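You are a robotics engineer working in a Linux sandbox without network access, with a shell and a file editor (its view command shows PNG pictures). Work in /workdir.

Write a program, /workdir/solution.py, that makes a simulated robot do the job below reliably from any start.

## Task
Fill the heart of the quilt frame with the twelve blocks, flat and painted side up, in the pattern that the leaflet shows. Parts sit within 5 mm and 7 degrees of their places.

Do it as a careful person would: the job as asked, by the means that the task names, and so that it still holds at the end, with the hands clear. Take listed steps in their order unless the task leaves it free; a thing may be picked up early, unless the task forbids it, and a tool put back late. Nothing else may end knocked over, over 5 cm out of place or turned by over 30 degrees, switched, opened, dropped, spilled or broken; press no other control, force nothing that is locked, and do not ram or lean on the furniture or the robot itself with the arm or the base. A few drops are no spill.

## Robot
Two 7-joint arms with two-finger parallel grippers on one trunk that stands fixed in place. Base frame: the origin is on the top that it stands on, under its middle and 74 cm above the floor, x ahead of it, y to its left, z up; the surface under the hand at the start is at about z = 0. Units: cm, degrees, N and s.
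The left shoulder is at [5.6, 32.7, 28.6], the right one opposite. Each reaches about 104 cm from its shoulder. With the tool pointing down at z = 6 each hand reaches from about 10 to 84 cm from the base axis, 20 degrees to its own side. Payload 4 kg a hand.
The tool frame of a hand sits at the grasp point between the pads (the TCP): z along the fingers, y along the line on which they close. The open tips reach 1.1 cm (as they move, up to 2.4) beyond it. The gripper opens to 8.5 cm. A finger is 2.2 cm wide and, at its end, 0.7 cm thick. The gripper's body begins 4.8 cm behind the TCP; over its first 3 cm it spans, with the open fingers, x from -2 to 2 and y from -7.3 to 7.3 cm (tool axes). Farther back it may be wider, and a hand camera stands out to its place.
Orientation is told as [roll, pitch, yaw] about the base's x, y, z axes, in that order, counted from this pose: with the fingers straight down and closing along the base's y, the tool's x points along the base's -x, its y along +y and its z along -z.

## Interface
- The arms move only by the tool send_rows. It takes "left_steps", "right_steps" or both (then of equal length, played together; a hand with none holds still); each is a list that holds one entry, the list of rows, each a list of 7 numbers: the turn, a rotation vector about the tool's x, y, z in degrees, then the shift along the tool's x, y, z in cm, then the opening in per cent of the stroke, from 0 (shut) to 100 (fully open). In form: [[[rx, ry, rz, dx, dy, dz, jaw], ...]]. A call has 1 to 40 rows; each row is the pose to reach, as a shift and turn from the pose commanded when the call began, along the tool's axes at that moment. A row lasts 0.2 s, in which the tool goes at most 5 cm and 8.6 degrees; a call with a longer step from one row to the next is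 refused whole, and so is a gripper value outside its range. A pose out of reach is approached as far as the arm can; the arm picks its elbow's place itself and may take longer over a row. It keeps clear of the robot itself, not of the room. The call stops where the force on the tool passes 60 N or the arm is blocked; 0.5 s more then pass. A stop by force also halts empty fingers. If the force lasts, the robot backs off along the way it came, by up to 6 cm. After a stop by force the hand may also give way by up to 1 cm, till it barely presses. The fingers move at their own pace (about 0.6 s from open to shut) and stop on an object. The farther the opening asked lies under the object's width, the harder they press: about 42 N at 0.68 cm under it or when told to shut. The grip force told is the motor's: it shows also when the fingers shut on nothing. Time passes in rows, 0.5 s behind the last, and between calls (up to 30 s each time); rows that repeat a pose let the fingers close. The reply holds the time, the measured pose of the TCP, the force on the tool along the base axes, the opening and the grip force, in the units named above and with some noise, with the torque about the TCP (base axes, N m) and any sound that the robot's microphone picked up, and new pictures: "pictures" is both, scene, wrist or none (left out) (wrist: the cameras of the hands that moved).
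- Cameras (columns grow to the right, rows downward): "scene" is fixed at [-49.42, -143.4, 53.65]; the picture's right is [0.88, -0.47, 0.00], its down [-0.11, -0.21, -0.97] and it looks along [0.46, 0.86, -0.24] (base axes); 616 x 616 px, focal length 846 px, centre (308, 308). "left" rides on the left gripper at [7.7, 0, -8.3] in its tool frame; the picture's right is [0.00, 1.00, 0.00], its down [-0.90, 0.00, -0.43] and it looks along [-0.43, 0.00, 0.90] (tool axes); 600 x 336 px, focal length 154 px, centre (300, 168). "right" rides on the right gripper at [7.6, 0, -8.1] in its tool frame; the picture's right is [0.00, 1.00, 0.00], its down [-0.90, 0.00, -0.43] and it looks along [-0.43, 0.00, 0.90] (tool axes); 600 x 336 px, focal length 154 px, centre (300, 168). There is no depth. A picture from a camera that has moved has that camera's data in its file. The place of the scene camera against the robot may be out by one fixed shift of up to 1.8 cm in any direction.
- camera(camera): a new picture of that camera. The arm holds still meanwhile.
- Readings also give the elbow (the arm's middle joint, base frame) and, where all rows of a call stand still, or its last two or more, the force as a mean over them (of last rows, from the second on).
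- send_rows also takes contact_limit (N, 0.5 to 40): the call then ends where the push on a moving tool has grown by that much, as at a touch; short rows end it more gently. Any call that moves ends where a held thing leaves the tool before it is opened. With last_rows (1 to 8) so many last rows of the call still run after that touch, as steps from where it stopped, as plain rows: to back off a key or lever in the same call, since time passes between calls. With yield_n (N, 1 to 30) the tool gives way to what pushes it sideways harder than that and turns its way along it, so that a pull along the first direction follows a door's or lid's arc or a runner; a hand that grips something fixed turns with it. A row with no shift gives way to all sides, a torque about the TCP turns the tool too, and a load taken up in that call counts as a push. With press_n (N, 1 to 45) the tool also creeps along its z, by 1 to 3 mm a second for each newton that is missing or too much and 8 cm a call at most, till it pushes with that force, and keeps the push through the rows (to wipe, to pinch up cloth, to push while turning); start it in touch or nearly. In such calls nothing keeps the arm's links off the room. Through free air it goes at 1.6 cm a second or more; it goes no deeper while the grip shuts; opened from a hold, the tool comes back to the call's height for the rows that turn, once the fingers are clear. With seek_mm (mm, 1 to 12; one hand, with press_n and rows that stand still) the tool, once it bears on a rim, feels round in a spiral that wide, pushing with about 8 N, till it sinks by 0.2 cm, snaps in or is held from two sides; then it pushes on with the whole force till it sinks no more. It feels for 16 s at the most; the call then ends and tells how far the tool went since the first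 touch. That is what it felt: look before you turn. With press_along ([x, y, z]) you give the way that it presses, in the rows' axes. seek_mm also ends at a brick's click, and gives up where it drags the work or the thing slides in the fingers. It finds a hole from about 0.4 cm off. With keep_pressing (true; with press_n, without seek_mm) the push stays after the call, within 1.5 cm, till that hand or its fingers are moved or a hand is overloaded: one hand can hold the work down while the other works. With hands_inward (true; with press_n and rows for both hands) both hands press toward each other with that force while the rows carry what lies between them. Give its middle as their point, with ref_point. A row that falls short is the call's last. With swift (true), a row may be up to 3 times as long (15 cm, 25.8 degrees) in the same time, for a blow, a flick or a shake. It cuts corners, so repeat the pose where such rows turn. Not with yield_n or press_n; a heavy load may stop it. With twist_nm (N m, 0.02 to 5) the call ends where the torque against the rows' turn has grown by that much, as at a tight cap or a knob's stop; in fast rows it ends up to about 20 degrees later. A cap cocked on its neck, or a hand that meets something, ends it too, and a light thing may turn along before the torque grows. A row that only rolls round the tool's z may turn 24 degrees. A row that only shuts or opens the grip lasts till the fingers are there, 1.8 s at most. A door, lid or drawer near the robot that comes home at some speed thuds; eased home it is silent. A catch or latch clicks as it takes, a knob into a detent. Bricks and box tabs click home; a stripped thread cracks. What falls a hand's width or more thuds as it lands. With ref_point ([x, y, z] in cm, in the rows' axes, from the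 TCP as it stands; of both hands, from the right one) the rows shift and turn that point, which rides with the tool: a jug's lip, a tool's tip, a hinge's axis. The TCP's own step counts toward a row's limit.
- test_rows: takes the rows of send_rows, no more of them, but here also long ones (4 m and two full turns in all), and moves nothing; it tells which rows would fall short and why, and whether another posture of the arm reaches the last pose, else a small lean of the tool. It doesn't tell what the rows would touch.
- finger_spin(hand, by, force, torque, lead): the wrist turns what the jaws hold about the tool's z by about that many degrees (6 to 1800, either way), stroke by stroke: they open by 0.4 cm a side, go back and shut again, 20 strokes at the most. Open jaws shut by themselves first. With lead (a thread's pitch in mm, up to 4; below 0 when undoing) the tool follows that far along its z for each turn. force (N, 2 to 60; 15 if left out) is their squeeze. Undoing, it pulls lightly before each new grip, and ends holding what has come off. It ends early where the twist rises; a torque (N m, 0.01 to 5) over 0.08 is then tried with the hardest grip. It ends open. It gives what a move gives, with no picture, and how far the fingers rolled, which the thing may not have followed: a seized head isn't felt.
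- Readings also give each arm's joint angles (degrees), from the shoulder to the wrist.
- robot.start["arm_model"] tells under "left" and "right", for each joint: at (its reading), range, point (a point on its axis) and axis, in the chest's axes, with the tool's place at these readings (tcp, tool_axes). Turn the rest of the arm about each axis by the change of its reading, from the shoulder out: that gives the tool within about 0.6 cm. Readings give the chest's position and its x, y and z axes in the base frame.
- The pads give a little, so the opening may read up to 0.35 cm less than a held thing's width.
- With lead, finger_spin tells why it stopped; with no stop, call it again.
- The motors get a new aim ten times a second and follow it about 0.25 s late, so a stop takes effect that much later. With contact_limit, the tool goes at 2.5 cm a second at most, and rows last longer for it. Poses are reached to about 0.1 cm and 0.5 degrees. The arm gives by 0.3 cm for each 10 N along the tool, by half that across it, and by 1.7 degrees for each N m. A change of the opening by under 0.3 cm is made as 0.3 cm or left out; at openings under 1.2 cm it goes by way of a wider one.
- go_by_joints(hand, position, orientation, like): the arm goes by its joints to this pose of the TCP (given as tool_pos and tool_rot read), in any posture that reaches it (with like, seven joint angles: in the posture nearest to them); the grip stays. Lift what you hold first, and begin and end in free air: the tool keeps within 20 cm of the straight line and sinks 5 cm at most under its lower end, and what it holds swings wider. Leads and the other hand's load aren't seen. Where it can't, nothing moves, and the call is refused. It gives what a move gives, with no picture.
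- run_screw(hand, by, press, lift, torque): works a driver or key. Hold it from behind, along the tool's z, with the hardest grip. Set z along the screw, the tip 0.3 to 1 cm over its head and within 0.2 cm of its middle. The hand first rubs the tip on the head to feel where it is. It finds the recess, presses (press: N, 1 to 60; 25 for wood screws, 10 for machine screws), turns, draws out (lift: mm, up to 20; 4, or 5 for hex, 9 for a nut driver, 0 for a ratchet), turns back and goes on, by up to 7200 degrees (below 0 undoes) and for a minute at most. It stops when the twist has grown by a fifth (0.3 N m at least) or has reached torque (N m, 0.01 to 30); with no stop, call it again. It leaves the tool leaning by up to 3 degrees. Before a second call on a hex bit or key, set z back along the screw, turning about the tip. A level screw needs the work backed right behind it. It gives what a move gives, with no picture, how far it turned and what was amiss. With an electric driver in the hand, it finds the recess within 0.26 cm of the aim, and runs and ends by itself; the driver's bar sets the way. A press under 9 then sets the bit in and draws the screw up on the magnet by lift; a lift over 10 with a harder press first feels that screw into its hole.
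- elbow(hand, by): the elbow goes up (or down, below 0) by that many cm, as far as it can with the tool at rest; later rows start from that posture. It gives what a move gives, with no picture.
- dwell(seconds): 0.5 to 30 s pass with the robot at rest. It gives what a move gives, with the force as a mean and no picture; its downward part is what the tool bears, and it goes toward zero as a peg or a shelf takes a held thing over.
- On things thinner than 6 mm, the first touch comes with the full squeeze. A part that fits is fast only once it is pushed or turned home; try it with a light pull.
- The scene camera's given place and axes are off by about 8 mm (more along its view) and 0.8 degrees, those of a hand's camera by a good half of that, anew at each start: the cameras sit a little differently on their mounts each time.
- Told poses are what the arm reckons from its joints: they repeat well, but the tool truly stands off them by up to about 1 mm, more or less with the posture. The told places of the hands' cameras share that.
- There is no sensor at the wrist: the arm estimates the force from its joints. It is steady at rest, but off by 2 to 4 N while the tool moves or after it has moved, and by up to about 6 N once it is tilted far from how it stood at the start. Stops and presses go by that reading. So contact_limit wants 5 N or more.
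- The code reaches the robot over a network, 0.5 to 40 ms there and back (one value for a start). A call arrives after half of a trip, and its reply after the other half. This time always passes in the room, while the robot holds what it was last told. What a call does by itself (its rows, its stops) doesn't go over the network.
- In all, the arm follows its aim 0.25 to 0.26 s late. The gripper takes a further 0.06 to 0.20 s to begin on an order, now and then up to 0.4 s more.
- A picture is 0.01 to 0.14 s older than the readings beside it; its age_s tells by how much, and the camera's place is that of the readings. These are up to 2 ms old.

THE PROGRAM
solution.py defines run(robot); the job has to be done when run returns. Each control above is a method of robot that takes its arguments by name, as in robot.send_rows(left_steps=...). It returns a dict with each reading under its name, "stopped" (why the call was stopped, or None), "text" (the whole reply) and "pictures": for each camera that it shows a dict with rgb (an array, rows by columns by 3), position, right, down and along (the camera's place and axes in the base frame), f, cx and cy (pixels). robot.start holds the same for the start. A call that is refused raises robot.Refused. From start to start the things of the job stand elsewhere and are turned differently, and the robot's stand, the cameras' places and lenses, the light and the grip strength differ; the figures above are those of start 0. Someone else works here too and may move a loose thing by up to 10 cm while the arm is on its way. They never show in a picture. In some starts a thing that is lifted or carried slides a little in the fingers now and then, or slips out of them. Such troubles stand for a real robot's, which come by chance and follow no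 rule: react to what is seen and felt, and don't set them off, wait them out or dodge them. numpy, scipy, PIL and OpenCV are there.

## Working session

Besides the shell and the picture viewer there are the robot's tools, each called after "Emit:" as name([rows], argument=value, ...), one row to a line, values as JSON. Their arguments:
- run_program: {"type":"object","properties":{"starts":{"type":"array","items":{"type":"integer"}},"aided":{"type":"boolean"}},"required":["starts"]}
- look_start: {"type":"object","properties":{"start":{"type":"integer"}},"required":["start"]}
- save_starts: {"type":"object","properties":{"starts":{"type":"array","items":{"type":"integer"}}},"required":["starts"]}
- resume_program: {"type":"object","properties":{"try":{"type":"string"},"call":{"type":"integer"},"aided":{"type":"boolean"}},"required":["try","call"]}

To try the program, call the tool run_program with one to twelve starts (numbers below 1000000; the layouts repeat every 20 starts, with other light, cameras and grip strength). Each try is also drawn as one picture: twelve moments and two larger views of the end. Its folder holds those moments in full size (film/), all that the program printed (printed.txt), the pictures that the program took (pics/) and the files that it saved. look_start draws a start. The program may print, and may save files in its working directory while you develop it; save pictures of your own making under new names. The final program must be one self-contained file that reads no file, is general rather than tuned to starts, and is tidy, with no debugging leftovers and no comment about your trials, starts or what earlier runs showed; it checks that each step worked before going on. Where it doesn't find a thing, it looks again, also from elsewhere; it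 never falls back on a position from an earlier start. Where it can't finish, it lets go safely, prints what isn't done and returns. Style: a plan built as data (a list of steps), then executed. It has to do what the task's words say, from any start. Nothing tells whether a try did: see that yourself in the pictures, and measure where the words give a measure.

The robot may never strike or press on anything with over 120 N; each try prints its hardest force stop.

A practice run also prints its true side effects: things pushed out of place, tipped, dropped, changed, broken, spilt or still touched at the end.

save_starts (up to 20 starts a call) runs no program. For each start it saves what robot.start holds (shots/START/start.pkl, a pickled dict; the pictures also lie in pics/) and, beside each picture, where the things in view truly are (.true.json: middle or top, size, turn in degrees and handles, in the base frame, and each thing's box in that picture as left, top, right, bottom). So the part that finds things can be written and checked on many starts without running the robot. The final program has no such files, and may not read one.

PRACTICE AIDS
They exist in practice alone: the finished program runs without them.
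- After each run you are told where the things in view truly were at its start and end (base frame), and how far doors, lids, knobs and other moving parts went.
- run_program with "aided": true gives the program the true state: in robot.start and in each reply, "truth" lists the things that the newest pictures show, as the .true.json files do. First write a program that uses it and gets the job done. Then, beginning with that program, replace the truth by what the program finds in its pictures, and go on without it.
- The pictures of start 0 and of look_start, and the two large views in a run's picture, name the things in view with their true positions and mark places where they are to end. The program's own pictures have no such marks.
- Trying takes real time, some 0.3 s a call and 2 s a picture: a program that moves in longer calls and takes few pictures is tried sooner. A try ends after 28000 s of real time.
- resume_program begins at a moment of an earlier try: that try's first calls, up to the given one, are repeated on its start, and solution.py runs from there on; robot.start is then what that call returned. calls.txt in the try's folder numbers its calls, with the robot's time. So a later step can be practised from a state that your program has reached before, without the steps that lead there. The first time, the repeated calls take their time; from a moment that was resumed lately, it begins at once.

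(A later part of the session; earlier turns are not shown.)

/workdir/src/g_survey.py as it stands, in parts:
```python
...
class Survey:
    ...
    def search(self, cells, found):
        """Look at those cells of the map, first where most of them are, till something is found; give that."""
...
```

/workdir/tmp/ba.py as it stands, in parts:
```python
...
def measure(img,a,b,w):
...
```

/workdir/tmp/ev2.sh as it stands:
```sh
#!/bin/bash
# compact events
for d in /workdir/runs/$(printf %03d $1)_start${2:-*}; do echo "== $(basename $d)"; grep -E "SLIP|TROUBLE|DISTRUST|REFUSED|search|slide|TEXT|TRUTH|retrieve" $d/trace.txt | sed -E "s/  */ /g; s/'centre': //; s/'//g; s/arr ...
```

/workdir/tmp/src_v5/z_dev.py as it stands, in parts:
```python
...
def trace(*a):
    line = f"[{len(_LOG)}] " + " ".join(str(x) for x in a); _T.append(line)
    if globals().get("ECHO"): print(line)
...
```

View /workdir/tmp/a.png

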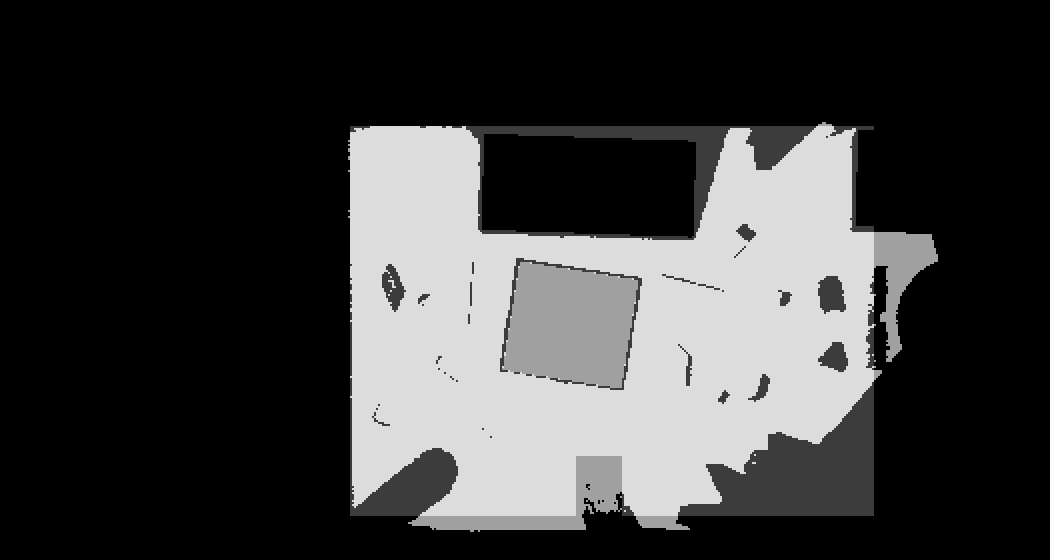

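Emit:
run_program(starts=[64,65,66,67,68,69,71,72,73,74,75,76])

```text
start 64: the program ran to its end; ended at 652 s after 352 calls; force stops 0; side effects: none; picture: runs/029_start64/film.png
truly, at the start (base frame, cm): quilt frame middle [39.0, 7.2, 1.8], turned -90.0 degrees; pink long wedge block middle [34.3, -31.1, 0.9], turned 104.0 degrees; pink long wedge block middle [39.2, 25.1, 0.9], turned 3.0 degrees; teal wide slant block middle [51.7, 34.1, 0.9], turned 175.0 degrees; teal wide slant block middle [15.5, -4.8, 0.9], turned -157.0 degrees; red short wedge block middle [19.6, -25.3, 0.9], turned -24.0 degrees; red short wedge block middle [46.8, 44.2, 0.9], turned 91.0 degrees; pink slim slant block middle [56.1, -21.8, 0.9], turned 119.0 degrees; pink slim slant block middle [25.2, 34.5, 0.9], turned 78.0 degrees; red square block middle [15.2, 24.9, 0.9], turned 42.0 degrees; white square block middle [32.8, -12.0, 0.9], turned -36.0 degrees; white square block middle [36.8, 41.2, 0.9], turned 141.0 degrees; red square block middle [50.9, -32.3, 0.9], turned 113.0 degrees; leaflet middle [63.2, 5.5, 13.3], turned -90.0 degrees
truly, at the end (base frame, cm): quilt frame middle [39.0, 7.2, 1.8], turned -90.0 degrees; pink long wedge block middle [36.6, 10.9, 3.5], turned -135.0 degrees; pink long wedge block middle [36.5, 3.6, 3.5], turned -45.0 degrees; teal wide slant block middle [42.5, 11.9, 3.5], turned 134.0 degrees; teal wide slant block middle [42.5, 2.5, 3.5], turned -135.0 degrees; red short wedge block middle [43.7, 15.5, 3.5], turned -46.0 degrees; red short wedge block middle [43.5, -1.2, 3.5], turned -135.0 degrees; pink slim slant block middle [46.1, 10.8, 3.5], turned 89.0 degrees; pink slim slant block middle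 [46.0, 3.4, 3.5], turned -91.0 degrees; red square block middle [42.4, 7.2, 3.5], turned 44.0 degrees; white square block middle [40.1, 4.8, 3.5], turned -45.0 degrees; white square block middle [40.1, 9.6, 3.5], turned 44.0 degrees; red square block middle [37.7, 7.2, 3.5], turned 135.0 degrees; white arrow shaft middle [35.8, -54.0, 1.2], turned 0.0 degrees; white arrow feather middle [40.0, -45.1, 0.5], turned 8.0 degrees; brown arrow head middle [28.9, -46.3, 0.5], turned -15.0 degrees
All twelve blocks lie in the heart.
cpu 21

start 65: the program ran to its end; ended at 629 s after 356 calls; force stops 0; side effects: none; picture: runs/029_start65/film.png
truly, at the start (base frame, cm): quilt frame middle [27.5, 30.5, 1.8], turned -92.0 degrees; pink long wedge block middle [36.8, 8.3, 0.9], turned -85.0 degrees; pink long wedge block middle [32.5, 48.6, 0.9], turned -174.0 degrees; teal wide slant block middle [34.1, 61.4, 0.9], turned 96.0 degrees; teal wide slant block middle [21.7, 8.8, 0.9], turned -176.0 degrees; red short wedge block middle [37.9, -7.5, 0.9], turned 12.0 degrees; red short wedge block middle [4.7, 65.4, 0.9], turned -124.0 degrees; pink slim slant block middle [24.7, -3.7, 0.9], turned -106.0 degrees; pink slim slant block middle [42.6, 58.3, 0.9], turned -158.0 degrees; red square block middle [17.4, 54.8, 0.9], turned -97.0 degrees; white square block middle [42.7, 0.2, 0.9], turned -81.0 degrees; white square block middle [24.0, 63.9, 0.9], turned -146.0 degrees; red square block middle [25.8, -14.4, 0.9], turned -101.0 degrees; leaflet middle [56.6, 28.7, 13.3], turned -93.0 degrees; white arrow feather middle [35.0, -20.1, 0.5], turned 8.0 degrees; brown arrow head middle [23.9, -21.3, 0.5], turned -15.0 degrees
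truly, at the end (base frame, cm): quilt frame middle [27.5, 30.5, 1.8], turned -92.0 degrees; pink long wedge block middle [25.0, 27.0, 3.5], turned -47.0 degrees; pink long wedge block middle [25.2, 34.2, 3.5], turned -137.0 degrees; teal wide slant block middle [31.2, 35.2, 3.5], turned 133.0 degrees; teal wide slant block middle [30.9, 25.7, 3.5], turned -136.0 degrees; red short wedge block middle [32.6, 38.7, 3.5], turned -46.0 degrees; red short wedge block middle [31.9, 22.1, 3.5], turned -136.0 degrees; pink slim slant block middle [34.8, 34.0, 3.5], turned -93.0 degrees; pink slim slant block middle [34.5, 26.7, 3.5], turned 89.0 degrees; red square block middle [31.0, 30.5, 3.5], turned -137.0 degrees; white square block middle [28.6, 28.2, 3.5], turned -47.0 degrees; white square block middle [28.7, 33.0, 3.5], turned -47.0 degrees; red square block middle [26.3, 30.6, 3.5], turned 44.0 degrees; leaflet middle [56.6, 28.7, 13.3], turned -93.0 degrees; round sign middle [30.8, -46.5, 2.1], turned -90.0 degrees; brown arrow shaft middle [30.8, -64.0, 1.2], turned 0.0 degrees
All twelve blocks lie in the heart.
cpu 20

start 66: the program ran to its end; ended at 807 s after 417 calls; force stops 0; side effects: none; picture: runs/029_start66/film.png
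truly, at the start (base frame, cm): quilt frame middle [33.3, 10.3, 1.8], turned -86.0 degrees; pink long wedge block middle [34.0, -16.4, 0.9], turned 161.0 degrees; pink long wedge block middle [43.7, 28.5, 0.9], turned -11.0 degrees; teal wide slant block middle [48.5, 38.3, 0.9], turned -75.0 degrees; teal wide slant block middle [52.0, -23.5, 0.9], turned -118.0 degrees; red short wedge block middle [32.6, -33.2, 0.9], turned 98.0 degrees; red short wedge block middle [21.4, 28.4, 0.9], turned -91.0 degrees; pink slim slant block middle [39.4, -31.0, 0.9], turned -109.0 degrees; pink slim slant block middle [25.6, 42.6, 0.9], turned 68.0 degrees; red square block middle [33.0, 32.5, 0.9], turned -166.0 degrees; white square block middle [20.3, -15.7, 0.9], turned 179.0 degrees; white square block middle [37.4, 41.6, 0.9], turned 167.0 degrees; red square block middle [44.3, -13.4, 0.9], turned -175.0 degrees; leaflet middle [63.2, 5.5, 13.3], turned -90.0 degrees
truly, at the end (base frame, cm): quilt frame middle [33.3, 10.3, 1.8], turned -86.0 degrees; pink long wedge block middle [31.0, 6.6, 3.5], turned -41.0 degrees; pink long wedge block middle [30.6, 13.8, 3.5], turned -131.0 degrees; teal wide slant block middle [36.4, 15.2, 3.5], turned -41.0 degrees; teal wide slant block middle [37.0, 5.8, 3.5], turned 49.0 degrees; red short wedge block middle [37.4, 18.9, 3.5], turned -41.0 degrees; red short wedge block middle [38.6, 2.4, 3.5], turned -131.0 degrees; pink slim slant block middle [40.1, 14.4, 3.5], turned -86.0 degrees; pink slim slant block middle [40.7, 7.1, 3.5], turned -86.0 degrees; red square block middle [36.7, 10.6, 3.5], turned 139.0 degrees; white square block middle [34.6, 8.0, 3.5], turned -131.0 degrees; white square block middle [34.2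, 12.8, 3.5], turned 49.0 degrees; red square block middle [32.0, 10.1, 3.5], turned -130.0 degrees; white arrow shaft middle [35.8, -54.0, 1.2], turned 0.0 degrees; white arrow feather middle [40.0, -45.1, 0.5], turned 8.0 degrees; brown arrow head middle [28.9, -46.3, 0.5], turned -15.0 degrees
All twelve blocks lie in the heart.
cpu 33

start 67: the program ran to its end; ended at 944 s after 461 calls; force stops 0; side effects: none; picture: runs/029_start67/film.png
truly, at the start (base frame, cm): quilt frame middle [16.0, 55.8, 1.8], turned -177.0 degrees; pink long wedge block middle [53.8, 11.9, 0.9], turned -100.0 degrees; pink long wedge block middle [43.1, 56.8, 0.9], turned 173.0 degrees; teal wide slant block middle [59.8, 79.3, 0.9], turned 5.0 degrees; teal wide slant block middle [41.0, 12.7, 0.9], turned 71.0 degrees; red short wedge block middle [31.0, 3.4, 0.9], turned -87.0 degrees; red short wedge block middle [44.9, 41.4, 0.9], turned 88.0 degrees; pink slim slant block middle [24.8, 24.6, 0.9], turned -11.0 degrees; pink slim slant block middle [16.7, 73.5, 0.9], turned 50.0 degrees; red square block middle [34.5, 67.0, 0.9], turned 7.0 degrees; white square block middle [32.3, 22.7, 0.9], turned -85.0 degrees; white square block middle [31.8, 75.0, 0.9], turned -5.0 degrees; red square block middle [38.6, 29.9, 0.9], turned 104.0 degrees; white arrow feather middle [40.0, -5.1, 0.5], turned 8.0 degrees; brown arrow head middle [28.9, -6.3, 0.5], turned -15.0 degrees; white arrow shaft middle [35.8, -14.0, 1.2], turned 0.0 degrees
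truly, at the end (base frame, cm): quilt frame middle [16.0, 55.8, 1.8], turned -177.0 degrees; pink long wedge block middle [19.6, 58.4, 3.5], turned 138.0 degrees; pink long wedge block middle [12.3, 58.1, 3.5], turned -132.0 degrees; teal wide slant block middle [20.9, 52.5, 3.5], turned -132.0 degrees; teal wide slant block middle [11.7, 52.1, 3.5], turned 138.0 degrees; red short wedge block middle [24.5, 51.5, 3.5], turned -132.0 degrees; red short wedge block middle [8.0, 50.6, 3.5], turned 138.0 degrees; pink slim slant block middle [20.0, 48.9, 3.5], turned 3.0 degrees; pink slim slant block middle [12.9, 48.5, 3.5], turned -179.0 degrees; red square block middle [16.1, 57.1, 3.5], turned 138.0 degrees; white square block middle [18.5, 54.9, 3.5], turned -42.0 degrees; white square block middle [13.8, 54.6, 3.5], turned 138.0 degrees; red square block middle [16.3, 52.4, 3.5], turned -132.0 degrees; brown arrow shaft middle [35.8, -49.0, 1.2], turned 0.0 degrees; round sign middle [35.8, -31.5, 2.1], turned -90.0 degrees; leaflet middle [63.2, -31.5, 13.3], turned -90.0 degrees
Setback: the pink long wedge block has left the fingers.
Setback: the teal wide slant block has left the fingers.
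Setback: the teal wide slant block has left the fingers.
All twelve blocks lie in the heart.
cpu 53

start 68: the program ran to its end; ended at 840 s after 396 calls; force stops 0; side effects: none; picture: runs/029_start68/film.png
truly, at the start (base frame, cm): quilt frame middle [30.7, 14.2, 1.8], turned -98.0 degrees; pink long wedge block middle [34.5, -21.6, 0.9], turned -90.0 degrees; pink long wedge block middle [41.7, 31.6, 0.9], turned 179.0 degrees; teal wide slant block middle [48.7, 51.6, 0.9], turned 142.0 degrees; teal wide slant block middle [26.5, -6.1, 0.9], turned -55.0 degrees; red short wedge block middle [44.6, -18.1, 0.9], turned -153.0 degrees; red short wedge block middle [32.9, 42.3, 0.9], turned 160.0 degrees; pink slim slant block middle [24.0, -26.4, 0.9], turned -13.0 degrees; pink slim slant block middle [17.6, 32.9, 0.9], turned 74.0 degrees; red square block middle [54.8, 34.6, 0.9], turned 161.0 degrees; white square block middle [38.9, -10.9, 0.9], turned 48.0 degrees; white square block middle [43.5, 42.2, 0.9], turned 139.0 degrees; red square block middle [10.0, -15.3, 0.9], turned -37.0 degrees; leaflet middle [61.2, 7.7, 13.3], turned -92.0 degrees
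truly, at the end (base frame, cm): quilt frame middle [30.7, 14.2, 1.8], turned -98.0 degrees; pink long wedge block middle [27.7, 10.9, 3.5], turned -53.0 degrees; pink long wedge block middle [28.7, 18.0, 3.5], turned -144.0 degrees; teal wide slant block middle [34.8, 18.4, 3.5], turned 126.0 degrees; teal wide slant block middle [33.5, 9.2, 3.5], turned 37.0 degrees; red short wedge block middle [36.7, 21.8, 3.5], turned -54.0 degrees; red short wedge block middle [34.2, 5.3, 3.5], turned -144.0 degrees; pink slim slant block middle [38.2, 16.8, 3.5], turned 81.0 degrees; pink slim slant block middle [37.1, 9.6, 3.5], turned 82.0 degrees; red square block middle [29.5, 14.5, 3.5], turned 126.0 degrees; white square block middle [31.4, 11.8, 3.5], turned 37.0 degrees; white square block middle [32.1, 16.4, 3.5], turned 36.0 degrees; red square block middle [34.1, 13.8, 3.5], turned 36.0 degrees; white arrow shaft middle [35.8, -44.0, 1.2], turned 0.0 degrees; round sign middle [35.8, -61.5, 2.1], turned -90.0 degrees; leaflet middle [63.2, -61.5, 13.3], turned -90.0 degrees
All twelve blocks lie in the heart.
cpu 67

start 69: the program ran to its end; ended at 655 s after 358 calls; force stops 0; side effects: none; picture: runs/029_start69/film.png
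truly, at the start (base frame, cm): quilt frame middle [37.5, 3.9, 1.8], turned -88.0 degrees; pink long wedge block middle [9.8, -16.4, 0.9], turned 50.0 degrees; pink long wedge block middle [35.0, 21.0, 0.9], turned -176.0 degrees; teal wide slant block middle [30.1, 39.9, 0.9], turned -77.0 degrees; teal wide slant block middle [27.0, -16.2, 0.9], turned -142.0 degrees; red short wedge block middle [56.6, -23.0, 0.9], turned -66.0 degrees; red short wedge block middle [18.2, 31.2, 0.9], turned -136.0 degrees; pink slim slant block middle [26.3, -30.4, 0.9], turned 143.0 degrees; pink slim slant block middle [58.7, 38.9, 0.9], turned 120.0 degrees; red square block middle [29.7, 28.6, 0.9], turned 58.0 degrees; white square block middle [41.0, -14.7, 0.9], turned 175.0 degrees; white square block middle [46.0, 33.6, 0.9], turned 177.0 degrees; red square block middle [47.4, -28.7, 0.9], turned -20.0 degrees; leaflet middle [61.2, 8.3, 13.3], turned -89.0 degrees
truly, at the end (base frame, cm): quilt frame middle [37.5, 3.9, 1.8], turned -88.0 degrees; pink long wedge block middle [35.2, 0.3, 3.5], turned -43.0 degrees; pink long wedge block middle [34.9, 7.4, 3.5], turned -133.0 degrees; teal wide slant block middle [40.7, 8.9, 3.5], turned 137.0 degrees; teal wide slant block middle [41.1, -0.6, 3.5], turned -133.0 degrees; red short wedge block middle [41.7, 12.5, 3.5], turned -42.0 degrees; red short wedge block middle [42.6, -4.2, 3.5], turned -133.0 degrees; pink slim slant block middle [44.3, 8.0, 3.5], turned -88.0 degrees; pink slim slant block middle [44.6, 0.6, 3.5], turned 93.0 degrees; red square block middle [41.0, 4.1, 3.5], turned -42.0 degrees; white square block middle [38.7, 1.7, 3.5], turned -133.0 degrees; white square block middle [38.5, 6.4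, 3.5], turned 137.0 degrees; red square block middle [36.3, 3.9, 3.5], turned 47.0 degrees; white arrow shaft middle [35.8, -54.0, 1.2], turned 0.0 degrees; white arrow feather middle [40.0, -45.1, 0.5], turned 8.0 degrees; brown arrow head middle [28.9, -46.3, 0.5], turned -15.0 degrees
All twelve blocks lie in the heart.
cpu 24

start 71: the program ran to its end; ended at 767 s after 403 calls; force stops 0; side effects: none; picture: runs/029_start71/film.png
truly, at the start (base frame, cm): quilt frame middle [36.4, 4.6, 1.8], turned -89.0 degrees; pink long wedge block middle [39.0, -18.2, 0.9], turned 89.0 degrees; pink long wedge block middle [31.7, 25.6, 0.9], turned 157.0 degrees; teal wide slant block middle [45.4, 42.0, 0.9], turned -138.0 degrees; teal wide slant block middle [18.0, -6.9, 0.9], turned -164.0 degrees; red short wedge block middle [53.4, -24.7, 0.9], turned -92.0 degrees; red short wedge block middle [28.0, 39.9, 0.9], turned -85.0 degrees; pink slim slant block middle [31.8, -24.8, 0.9], turned 97.0 degrees; pink slim slant block middle [47.1, 29.2, 0.9], turned -142.0 degrees; red square block middle [19.2, 27.8, 0.9], turned 96.0 degrees; white square block middle [32.4, -38.4, 0.9], turned 139.0 degrees; white square block middle [16.9, 39.9, 0.9], turned -109.0 degrees; red square block middle [28.8, -18.0, 0.9], turned -96.0 degrees; leaflet middle [63.0, 5.7, 13.3], turned -90.0 degrees
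truly, at the end (base frame, cm): quilt frame middle [36.4, 4.6, 1.8], turned -89.0 degrees; pink long wedge block middle [33.9, 1.0, 3.5], turned -44.0 degrees; pink long wedge block middle [33.8, 8.2, 3.5], turned -134.0 degrees; teal wide slant block middle [39.8, 9.2, 3.5], turned 136.0 degrees; teal wide slant block middle [39.9, -0.1, 3.5], turned -134.0 degrees; red short wedge block middle [40.9, 12.9, 3.5], turned -44.0 degrees; red short wedge block middle [41.2, -3.6, 3.5], turned -134.0 degrees; pink slim slant block middle [43.4, 8.4, 3.5], turned 90.0 degrees; pink slim slant block middle [43.5, 1.0, 3.5], turned 91.0 degrees; red square block middle [39.7, 4.7, 3.5], turned 136.0 degrees; white square block middle [37.5, 2.2, 3.5], turned 136.0 degrees; white square block middle [37.3, 7.0, 3.5], turned 136.0 degrees; red square block middle [35.1, 4.5, 3.5], turned -44.0 degrees; white arrow shaft middle [35.8, -54.0, 1.2], turned 0.0 degrees; white arrow feather middle [40.0, -45.1, 0.5], turned 8.0 degrees; brown arrow head middle [28.9, -46.3, 0.5], turned -15.0 degrees
All twelve blocks lie in the heart.
cpu 33

start 72: the program ran to its end; ended at 712 s after 381 calls; force stops 0; side effects: none; picture: runs/029_start72/film.png
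truly, at the start (base frame, cm): quilt frame middle [34.4, 6.7, 1.8], turned -86.0 degrees; pink long wedge block middle [42.0, -20.3, 0.9], turned 9.0 degrees; pink long wedge block middle [41.9, 22.9, 0.9], turned -179.0 degrees; teal wide slant block middle [34.1, 38.3, 0.9], turned 90.0 degrees; teal wide slant block middle [26.8, -18.5, 0.9], turned 21.0 degrees; red short wedge block middle [32.7, -27.5, 0.9], turned 169.0 degrees; red short wedge block middle [56.3, 47.1, 0.9], turned 17.0 degrees; pink slim slant block middle [46.0, -35.8, 0.9], turned -11.0 degrees; pink slim slant block middle [61.4, 35.2, 0.9], turned 51.0 degrees; red square block middle [11.7, 19.4, 0.9], turned 137.0 degrees; white square block middle [17.8, -31.0, 0.9], turned -81.0 degrees; white square block middle [25.1, 28.3, 0.9], turned 162.0 degrees; red square block middle [49.0, -28.9, 0.9], turned -103.0 degrees; leaflet middle [61.3, 1.9, 13.3], turned -90.0 degrees
truly, at the end (base frame, cm): quilt frame middle [34.4, 6.7, 1.8], turned -86.0 degrees; pink long wedge block middle [32.3, 2.8, 3.5], turned -41.0 degrees; pink long wedge block middle [31.7, 10.0, 3.5], turned -131.0 degrees; teal wide slant block middle [37.6, 11.6, 3.5], turned 139.0 degrees; teal wide slant block middle [38.2, 2.2, 3.5], turned 49.0 degrees; red short wedge block middle [38.5, 15.2, 3.5], turned -41.0 degrees; red short wedge block middle [39.7, -1.2, 3.5], turned -131.0 degrees; pink slim slant block middle [41.2, 10.7, 3.5], turned 95.0 degrees; pink slim slant block middle [41.8, 3.6, 3.5], turned -85.0 degrees; red square block middle [37.9, 6.9, 3.5], turned 49.0 degrees; white square block middle [35.4, 9.1, 3.5], turned -131.0 degrees; white square block middle [35.7, 4.3, 3.5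], turned 49.0 degrees; red square block middle [33.2, 6.5, 3.5], turned -41.0 degrees; white arrow shaft middle [35.8, -54.0, 1.2], turned 0.0 degrees; white arrow feather middle [40.0, -45.1, 0.5], turned 8.0 degrees; brown arrow head middle [28.9, -46.3, 0.5], turned -15.0 degrees
All twelve blocks lie in the heart.
cpu 33

start 73: the program ran to its end; ended at 754 s after 386 calls; force stops 0; side effects: none; picture: runs/029_start73/film.png
truly, at the start (base frame, cm): quilt frame middle [36.0, 2.9, 1.8], turned -84.0 degrees; pink long wedge block middle [54.6, -18.8, 0.9], turned -9.0 degrees; pink long wedge block middle [41.7, 21.3, 0.9], turned 179.0 degrees; teal wide slant block middle [17.2, 42.5, 0.9], turned 2.0 degrees; teal wide slant block middle [14.2, -12.0, 0.9], turned 0.0 degrees; red short wedge block middle [36.8, -22.6, 0.9], turned 91.0 degrees; red short wedge block middle [26.5, 28.0, 0.9], turned 169.0 degrees; pink slim slant block middle [20.8, -34.8, 0.9], turned -59.0 degrees; pink slim slant block middle [32.2, 41.7, 0.9], turned -114.0 degrees; red square block middle [29.0, 20.8, 0.9], turned -3.0 degrees; white square block middle [32.2, -33.2, 0.9], turned -105.0 degrees; white square block middle [38.7, 29.4, 0.9], turned -60.0 degrees; red square block middle [43.6, -17.2, 0.9], turned 77.0 degrees; leaflet middle [61.7, 7.7, 13.3], turned -89.0 degrees
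truly, at the end (base frame, cm): quilt frame middle [36.0, 2.9, 1.8], turned -84.0 degrees; pink long wedge block middle [33.2, 6.1, 3.5], turned -129.0 degrees; pink long wedge block middle [34.0, -1.0, 3.5], turned -39.0 degrees; teal wide slant block middle [39.1, 7.9, 3.5], turned -39.0 degrees; teal wide slant block middle [40.0, -1.5, 3.5], turned 51.0 degrees; red short wedge block middle [39.9, 11.6, 3.5], turned -39.0 degrees; red short wedge block middle [41.7, -4.9, 3.5], turned -129.0 degrees; pink slim slant block middle [42.7, 7.2, 3.5], turned -84.0 degrees; pink slim slant block middle [43.5, -0.1, 3.5], turned 97.0 degrees; red square block middle [34.8, 2.8, 3.5], turned -39.0 degrees; white square block middle [36.9, 5.3, 3.5], turned -39.0 degrees; white square block middle [37.4, 0.5, 3.5], turned -129.0 degrees; red square block middle [39.5, 3.2, 3.5], turned 51.0 degrees; white arrow shaft middle [35.8, -54.0, 1.2], turned 0.0 degrees; white arrow feather middle [40.0, -45.1, 0.5], turned 8.0 degrees; brown arrow head middle [28.9, -46.3, 0.5], turned -15.0 degrees
Setback: the white square block has slid in the fingers.
All twelve blocks lie in the heart.
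cpu 28

start 74: the program ran to its end; ended at 658 s after 368 calls; force stops 0; side effects: none; picture: runs/029_start74/film.png
truly, at the start (base frame, cm): quilt frame middle [36.1, 34.8, 1.8], turned -83.0 degrees; pink long wedge block middle [17.6, 9.6, 0.9], turned 18.0 degrees; pink long wedge block middle [32.7, 54.6, 0.9], turned 178.0 degrees; teal wide slant block middle [33.6, 67.6, 0.9], turned 112.0 degrees; teal wide slant block middle [16.9, 26.8, 0.9], turned -167.0 degrees; red short wedge block middle [43.4, 2.7, 0.9], turned 43.0 degrees; red short wedge block middle [11.6, 65.1, 0.9], turned -51.0 degrees; pink slim slant block middle [32.1, 0.5, 0.9], turned -87.0 degrees; pink slim slant block middle [46.2, 72.1, 0.9], turned 93.0 degrees; red square block middle [53.4, 66.2, 0.9], turned 148.0 degrees; white square block middle [28.9, 14.2, 0.9], turned 117.0 degrees; white square block middle [22.2, 65.6, 0.9], turned -41.0 degrees; red square block middle [40.2, 16.7, 0.9], turned 66.0 degrees; white arrow feather middle [40.0, -15.1, 0.5], turned 8.0 degrees; leaflet middle [61.4, 26.7, 13.3], turned -87.0 degrees; brown arrow head middle [28.9, -16.3, 0.5], turned -15.0 degrees
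truly, at the end (base frame, cm): quilt frame middle [36.1, 34.8, 1.8], turned -83.0 degrees; pink long wedge block middle [34.1, 30.9, 3.5], turned -38.0 degrees; pink long wedge block middle [33.2, 38.0, 3.5], turned -128.0 degrees; teal wide slant block middle [39.0, 39.8, 3.5], turned 142.0 degrees; teal wide slant block middle [40.1, 30.7, 3.5], turned 52.0 degrees; red short wedge block middle [39.8, 43.7, 3.5], turned -38.0 degrees; red short wedge block middle [41.7, 27.3, 3.5], turned -129.0 degrees; pink slim slant block middle [42.7, 39.4, 3.5], turned -85.0 degrees; pink slim slant block middle [43.5, 32.2, 3.5], turned 96.0 degrees; red square block middle [39.5, 35.2, 3.5], turned 142.0 degrees; white square block middle [36.9, 37.2, 3.5], turned 142.0 degrees; white square block middle [37.4, 32.6, 3.5], turned -128.0 degrees; red square block middle [34.8, 34.6, 3.5], turned 52.0 degrees; leaflet middle [63.2, -41.5, 13.3], turned -90.0 degrees; leaflet middle [61.4, 26.7, 13.3], turned -87.0 degrees; brown arrow shaft middle [35.8, -59.0, 1.2], turned 0.0 degrees
All twelve blocks lie in the heart.
cpu 27

start 75: the program ran to its end; ended at 678 s after 375 calls; force stops 0; side effects: none; picture: runs/029_start75/film.png
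truly, at the start (base frame, cm): quilt frame middle [33.8, 14.5, 1.8], turned -107.0 degrees; pink long wedge block middle [14.4, -19.2, 0.9], turned 123.0 degrees; pink long wedge block middle [43.4, 33.1, 0.9], turned 178.0 degrees; teal wide slant block middle [42.9, 48.3, 0.9], turned -14.0 degrees; teal wide slant block middle [38.5, -7.6, 0.9], turned -158.0 degrees; red short wedge block middle [38.3, -19.0, 0.9], turned 44.0 degrees; red short wedge block middle [15.4, 34.8, 0.9], turned 142.0 degrees; pink slim slant block middle [19.4, -7.2, 0.9], turned -85.0 degrees; pink slim slant block middle [30.9, 47.1, 0.9], turned -173.0 degrees; red square block middle [29.4, 53.9, 0.9], turned 158.0 degrees; white square block middle [50.6, -12.1, 0.9], turned 158.0 degrees; white square block middle [38.3, 41.4, 0.9], turned 110.0 degrees; red square block middle [30.7, -16.8, 0.9], turned -106.0 degrees; leaflet middle [62.5, 16.5, 13.3], turned -90.0 degrees
truly, at the end (base frame, cm): quilt frame middle [33.8, 14.5, 1.8], turned -107.0 degrees; pink long wedge block middle [30.4, 11.8, 3.5], turned -62.0 degrees; pink long wedge block middle [32.5, 18.7, 3.5], turned -152.0 degrees; teal wide slant block middle [38.5, 17.9, 3.5], turned -62.0 degrees; teal wide slant block middle [35.9, 9.1, 3.5], turned -152.0 degrees; red short wedge block middle [40.7, 21.0, 3.5], turned -62.0 degrees; red short wedge block middle [35.9, 5.3, 3.5], turned -152.0 degrees; pink slim slant block middle [41.8, 15.8, 3.5], turned -107.0 degrees; pink slim slant block middle [39.6, 9.0, 3.5], turned 73.0 degrees; red square block middle [37.1, 13.6, 3.5], turned 28.0 degrees; white square block middle [34.1, 12.0, 3.5], turned -152.0 degrees; white square block middle [35.5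, 16.5, 3.5], turned 28.0 degrees; red square block middle [32.5, 14.9, 3.5], turned -62.0 degrees; leaflet middle [63.2, -61.5, 13.3], turned -90.0 degrees; white arrow shaft middle [35.8, -44.0, 1.2], turned 0.0 degrees; round sign middle [35.8, -61.5, 2.1], turned -90.0 degrees
All twelve blocks lie in the heart.
cpu 29

start 76: the program ran to its end; ended at 732 s after 364 calls; force stops 0; side effects: none; picture: runs/029_start76/film.png
truly, at the start (base frame, cm): quilt frame middle [36.9, 5.2, 1.8], turned -83.0 degrees; pink long wedge block middle [46.9, -20.6, 0.9], turned 92.0 degrees; pink long wedge block middle [41.6, 36.0, 0.9], turned -95.0 degrees; teal wide slant block middle [60.8, 41.1, 0.9], turned -20.0 degrees; teal wide slant block middle [16.9, -26.7, 0.9], turned 86.0 degrees; red short wedge block middle [37.5, -26.2, 0.9], turned 171.0 degrees; red short wedge block middle [33.6, 40.4, 0.9], turned 34.0 degrees; pink slim slant block middle [17.7, -14.6, 0.9], turned 135.0 degrees; pink slim slant block middle [16.0, 19.9, 0.9], turned -80.0 degrees; red square block middle [25.6, 22.5, 0.9], turned 88.0 degrees; white square block middle [20.2, -37.9, 0.9], turned -113.0 degrees; white square block middle [22.3, 35.9, 0.9], turned 173.0 degrees; red square block middle [54.0, -26.5, 0.9], turned 166.0 degrees; leaflet middle [61.9, 6.9, 13.3], turned -88.0 degrees
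truly, at the end (base frame, cm): quilt frame middle [36.9, 5.2, 1.8], turned -83.0 degrees; pink long wedge block middle [34.9, 1.3, 3.5], turned -38.0 degrees; pink long wedge block middle [33.9, 8.4, 3.5], turned -127.0 degrees; teal wide slant block middle [39.7, 10.3, 3.5], turned -37.0 degrees; teal wide slant block middle [40.9, 1.0, 3.5], turned 53.0 degrees; red short wedge block middle [40.4, 14.1, 3.5], turned -36.0 degrees; red short wedge block middle [42.6, -2.3, 3.5], turned -128.0 degrees; pink slim slant block middle [43.6, 9.7, 3.5], turned 98.0 degrees; pink slim slant block middle [44.5, 2.6, 3.5], turned -83.0 degrees; red square block middle [40.3, 5.6, 3.5], turned -37.0 degrees; white square block middle [38.3, 3.0, 3.5], turned -127.0 degrees; white square block middle [37.6, 7.7, 3.5], turned 53.0 degrees; red square block middle [35.6, 5.0, 3.5], turned -127.0 degrees; white arrow shaft middle [35.8, -54.0, 1.2], turned 0.0 degrees; white arrow feather middle [40.0, -45.1, 0.5], turned 8.0 degrees; brown arrow head middle [28.9, -46.3, 0.5], turned -15.0 degrees
All twelve blocks lie in the heart.
cpu 23
```

```bash
cd /workdir && cat tmp/measure.py; cat > tmp/ends29.txt <<'EOF'
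50|20.5 9.7 -87|18.2 6.0 -42 17.9 13.3 -132 23.7 14.5 -42 24.2 5.4 -132 24.8 18.4 -42 25.5 1.7 -132 27.4 13.7 -87 27.7 6.5 -87 19.1 9.7 -132 21.4 12.2 -42 21.5 7.4 48 23.8 10.0 48
60|36.8 2.9 -88|34.5 -0.7 -44 34.3 6.5 -133 40.2 7.7 -43 40.4 -1.7 47 41.2 11.3 -42 41.8 -5.4 -133 43.8 6.9 -88 44.1 -0.6 93 40.3 3.0 137 38.0 0.5 -133 37.9 5.3 47 35.6 2.9 137
61|39.6 3.1 92|42.3 -0.4 47 41.9 6.7 137 36.4 -1.8 137 36.0 7.6 -133 35.3 -5.4 137 34.7 11.1 47 32.7 -0.8 91 32.3 6.4 93 36.2 2.9 137 38.5 5.4 -133 38.7 0.7 -133 40.9 3.1 -133
64|39.0 7.2 -90|36.6 10.9 -135 36.5 3.6 -45 42.5 11.9 134 42.5 2.5 -135 43.7 15.5 -46 43.5 -1.2 -135 46.1 10.8 89 46.0 3.4 -91 42.4 7.2 44 40.1 4.8 -45 40.1 9.6 44 37.7 7.2 135
67|16.0 55.8 -177|19.6 58.4 138 12.3 58.1 -132 20.9 52.5 -132 11.7 52.1 138 24.5 51.5 -132 8.0 50.6 138 20.0 48.9 3 12.9 48.5 -179 16.1 57.1 138 18.5 54.9 -42 13.8 54.6 138 16.3 52.4 -132
72|34.4 6.7 -86|32.3 2.8 -41 31.7 10.0 -131 37.6 11.6 139 38.2 2.2 49 38.5 15.2 -41 39.7 -1.2 -131 41.2 10.7 95 41.8 3.6 -85 37.9 6.9 49 35.4 9.1 -131 35.7 4.3 49 33.2 6.5 -41
73|36.0 2.9 -84|33.2 6.1 -129 34.0 -1.0 -39 39.1 7.9 -39 40.0 -1.5 51 39.9 11.6 -39 41.7 -4.9 -129 42.7 7.2 -84 43.5 -0.1 97 34.8 2.8 -39 36.9 5.3 -39 37.4 0.5 -129 39.5 3.2 51
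74|36.1 34.8 -83|34.1 30.9 -38 33.2 38.0 -128 39.0 39.8 142 40.1 30.7 52 39.8 43.7 -38 41.7 27.3 -129 42.7 39.4 -85 43.5 32.2 96 39.5 35.2 142 36.9 37.2 142 37.4 32.6 -128 34.8 34.6 52
75|33.8 14.5 -107|30.4 11.8 -62 32.5 18.7 -152 38.5 17.9 -62 35.9 9.1 -152 40.7 21.0 -62 35.9 5.3 -152 41.8 15.8 -107 39.6 9.0 73 37.1 13.6 28 34.1 12.0 -152 35.5 16.5 28 32.5 14.9 -62
76|36.9 5.2 -83|34.9 1.3 -38 33.9 8.4 -127 39.7 10.3 -37 40.9 1.0 53 40.4 14.1 -36 42.6 -2.3 -128 43.6 9.7 98 44.5 2.6 -83 40.3 5.6 -37 38.3 3.0 -127 37.6 7.7 53 35.6 5.0 -127
EOF
python3 -B tmp/measure.py tmp/ends29.txt; python3 - <<'EOF'
import glob,re,numpy as np
S={}
for f in sorted(glob.glob('/workdir/runs/02[89]_*/trace.txt')):
    L=[l for l in open(f)]
    last={}
    for l in L:
        m=re.search(r'laid (.*?) \[\s*(\S+)\s+(\S+?)\s*\] yaw (\S+).*agree (\S+)',l)
        if m and float(m[5])>.75:
            last[m[1]]=(float(m[2]),float(m[3]))
    w=max(last,key=lambda k:np.hypot(*last[k])); print(f.split('/')[-2][9:],w.split()[0][0]+w.split()[2][:4],'%.2f'%np.hypot(*last[w]),end=' | ')
    for k,v in last.items(): S.setdefault(k,[]).append(v)
print()
for k,v in S.items(): print(k,np.mean(v,0).round(2),np.std(v,0).round(2))
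EOF
W=110 bash tmp/ev2.sh 29 | grep -vE "slide|search" | tr '\n' ' '
```

```text
import sys; sys.path.insert(0,'/workdir')
from solution import *
names=['pink long wedge']*2+['teal wide slant']*2+['red short wedge']*2+['pink slim slant']*2+['red square','white square','white square','red square']
for line in open(sys.argv[1]):
    s,*rest=line.strip().split('|'); (fx,fy,fa),*blocks=[list(map(float,r.split())) for r in rest]
    frame=pose(fx,fy,yaw=fa); used=set(); worst=[]
    for n,(x,y,a) in zip(names,blocks):
        best=None
        for slot in SLOTS:
            if slot.kind.name!=n: continue
            o=slot.kind.outline; mid=np.r_[(o.min(0)+o.max(0))/2,0]
            p=frame@slot.place; d=np.linalg.norm(carried(p,mid)[:2]-[x,y]); m=90 if 'square' in n else 180
            da=abs((numbers(p)[5]-a+m/2)%m-m/2)
            if best is None or d<best[0]: best=(d,da,slot)
        used.add(best[2]); worst.append(best[:2])
    print(s,len(used),'slots; worst %.1f mm, %.0f deg'%(np.max(worst,0)[0]*10,np.max(worst,0)[1]))
50 rwide 0.29 | 60 lshor 0.20 | 61 rshor 0.29 | 62 rshor 0.22 | 63 lshor 0.26 | 70 lshor 0.32 | 64 rshor 0.33 | 65 rshor 0.25 | 66 rshor 0.29 | 67 rwide 0.24 | 68 rwide 0.22 | 69 lshor 0.32 | 71 lwide 0.33 | 72 lshor 0.21 | 73 lshor 0.20 | 74 lwide 0.30 | 75 rshor 0.31 | 76 lwide 0.27 | 
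right pink long wedge [ 0.04 -0.04] [0.05 0.05]
left pink long wedge [-0.01 -0.05] [0.07 0.05]
middle red square [-0.01 -0.19] [0.05 0.05]
right white square [-0.05 -0.12] [0.06 0.05]
left white square [ 0.04 -0.12] [0.06 0.06]
right teal wide slant [-0.13 -0.12] [0.07 0.04]
left teal wide slant [ 0.14 -0.11] [0.09 0.05]
right red short wedge [-0.07 -0.17] [0.08 0.08]
left red short wedge [ 0.07 -0.18] [0.08 0.09]
right pink slim slant [ 0.02 -0.11] [0.1  0.08]
left pink slim slant [-0.01 -0.11] [0.08 0.08]
== 029_start64 == 029_start65 == 029_start66 == 029_start67 [77] retrieve left width 3.2 lean 30 to [ 53.6 9.6 9.84 -180. -88. -90. ] cost 1133 [94] retrieve right width 1.8 lean 1 to [ 60. 3.2 5.62 -47.63 0. -135. ] cost 264 == 029_start68 == 029_start69 == 029_start71 == 029_start72 == 029_start73 == 029_start74 == 029_start75 [98] DISTRUST middle red square == 029_start76 Traceback (most recent call last):
  File "/workdir/tmp/measure.py", line 7, in <module>
    for n,(x,y,a) in zip(names,blocks):
          ^^^^^^^
ValueError: too many values to unpack (expected 3)
```

```bash
cd /workdir && head -c 200 tmp/ends22.txt; echo; cat tmp/measure2.py | head -30
```

```text
50|20.5 9.7 -87|18.3 5.9 -42|17.8 13.2 -132|23.7 14.5 -42|24.2 5.3 -132|24.6 18.3 -42|25.7 1.6 -131|27.2 13.8 -87|27.7 6.5 -87|19.2 9.6 -132|21.4 12.1 -42|21.6 7.3 48|23.8 9.8 48
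51|36.4 4.6 -89|34.0 
import sys; sys.dont_write_bytecode=True; sys.path.insert(0,'/workdir')
from solution import *
np.set_printoptions(precision=1,suppress=True,linewidth=220)
names=['pink long wedge']*2+['teal wide slant']*2+['red short wedge']*2+['pink slim slant']*2+['red square','white square','white square','red square']
D={s:[] for s in SLOTS}
for line in open(sys.argv[1]):
    s,*rest=line.strip().split('|'); (fx,fy,fa),*blocks=[list(map(float,r.split())) for r in rest]
    frame=pose(fx,fy,yaw=fa)
    for n,(x,y,a) in zip(names,blocks):
        best=None
        for slot in SLOTS:
            if slot.kind.name!=n: continue
            o=slot.kind.outline; mid=np.r_[(o.min(0)+o.max(0))/2,0]
            d=(carried(np.linalg.inv(frame),np.array([x,y,0]))-carried(slot.place,mid))[:2]
            if best is None or np.linalg.norm(d)<np.linalg.norm(best[0]): best=(d,slot)
        D[best[1]].append(best[0]*10)
for s,d in D.items():
    d=np.array(d); print('%-24s'%s.name,'mean',d.mean(0),'sd',d.std(0),'norms',np.linalg.norm(d,axis=1), 'len %.2f'%np.ptp(s.kind.outline[:,0]))
```

```bash
cd /workdir && python3 - <<'EOF'
s=open('/workdir/tmp/measure.py').read()
s=s.replace("(fx,fy,fa),*blocks=[list(map(float,r.split())) for r in rest]","(fx,fy,fa),*blocks=np.array(' '.join(rest).split(),float).reshape(13,3)")
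open('/workdir/tmp/measure.py','w').write(s)
EOF
python3 -B tmp/measure.py tmp/ends29.txt
```

```text
50 12 slots; worst 3.4 mm, 0 deg
60 12 slots; worst 1.9 mm, 1 deg
61 12 slots; worst 2.9 mm, 1 deg
64 12 slots; worst 3.3 mm, 1 deg
67 12 slots; worst 3.4 mm, 2 deg
72 12 slots; worst 2.3 mm, 1 deg
73 12 slots; worst 1.8 mm, 1 deg
74 12 slots; worst 3.1 mm, 2 deg
75 12 slots; worst 2.5 mm, 0 deg
76 12 slots; worst 2.7 mm, 2 deg
```

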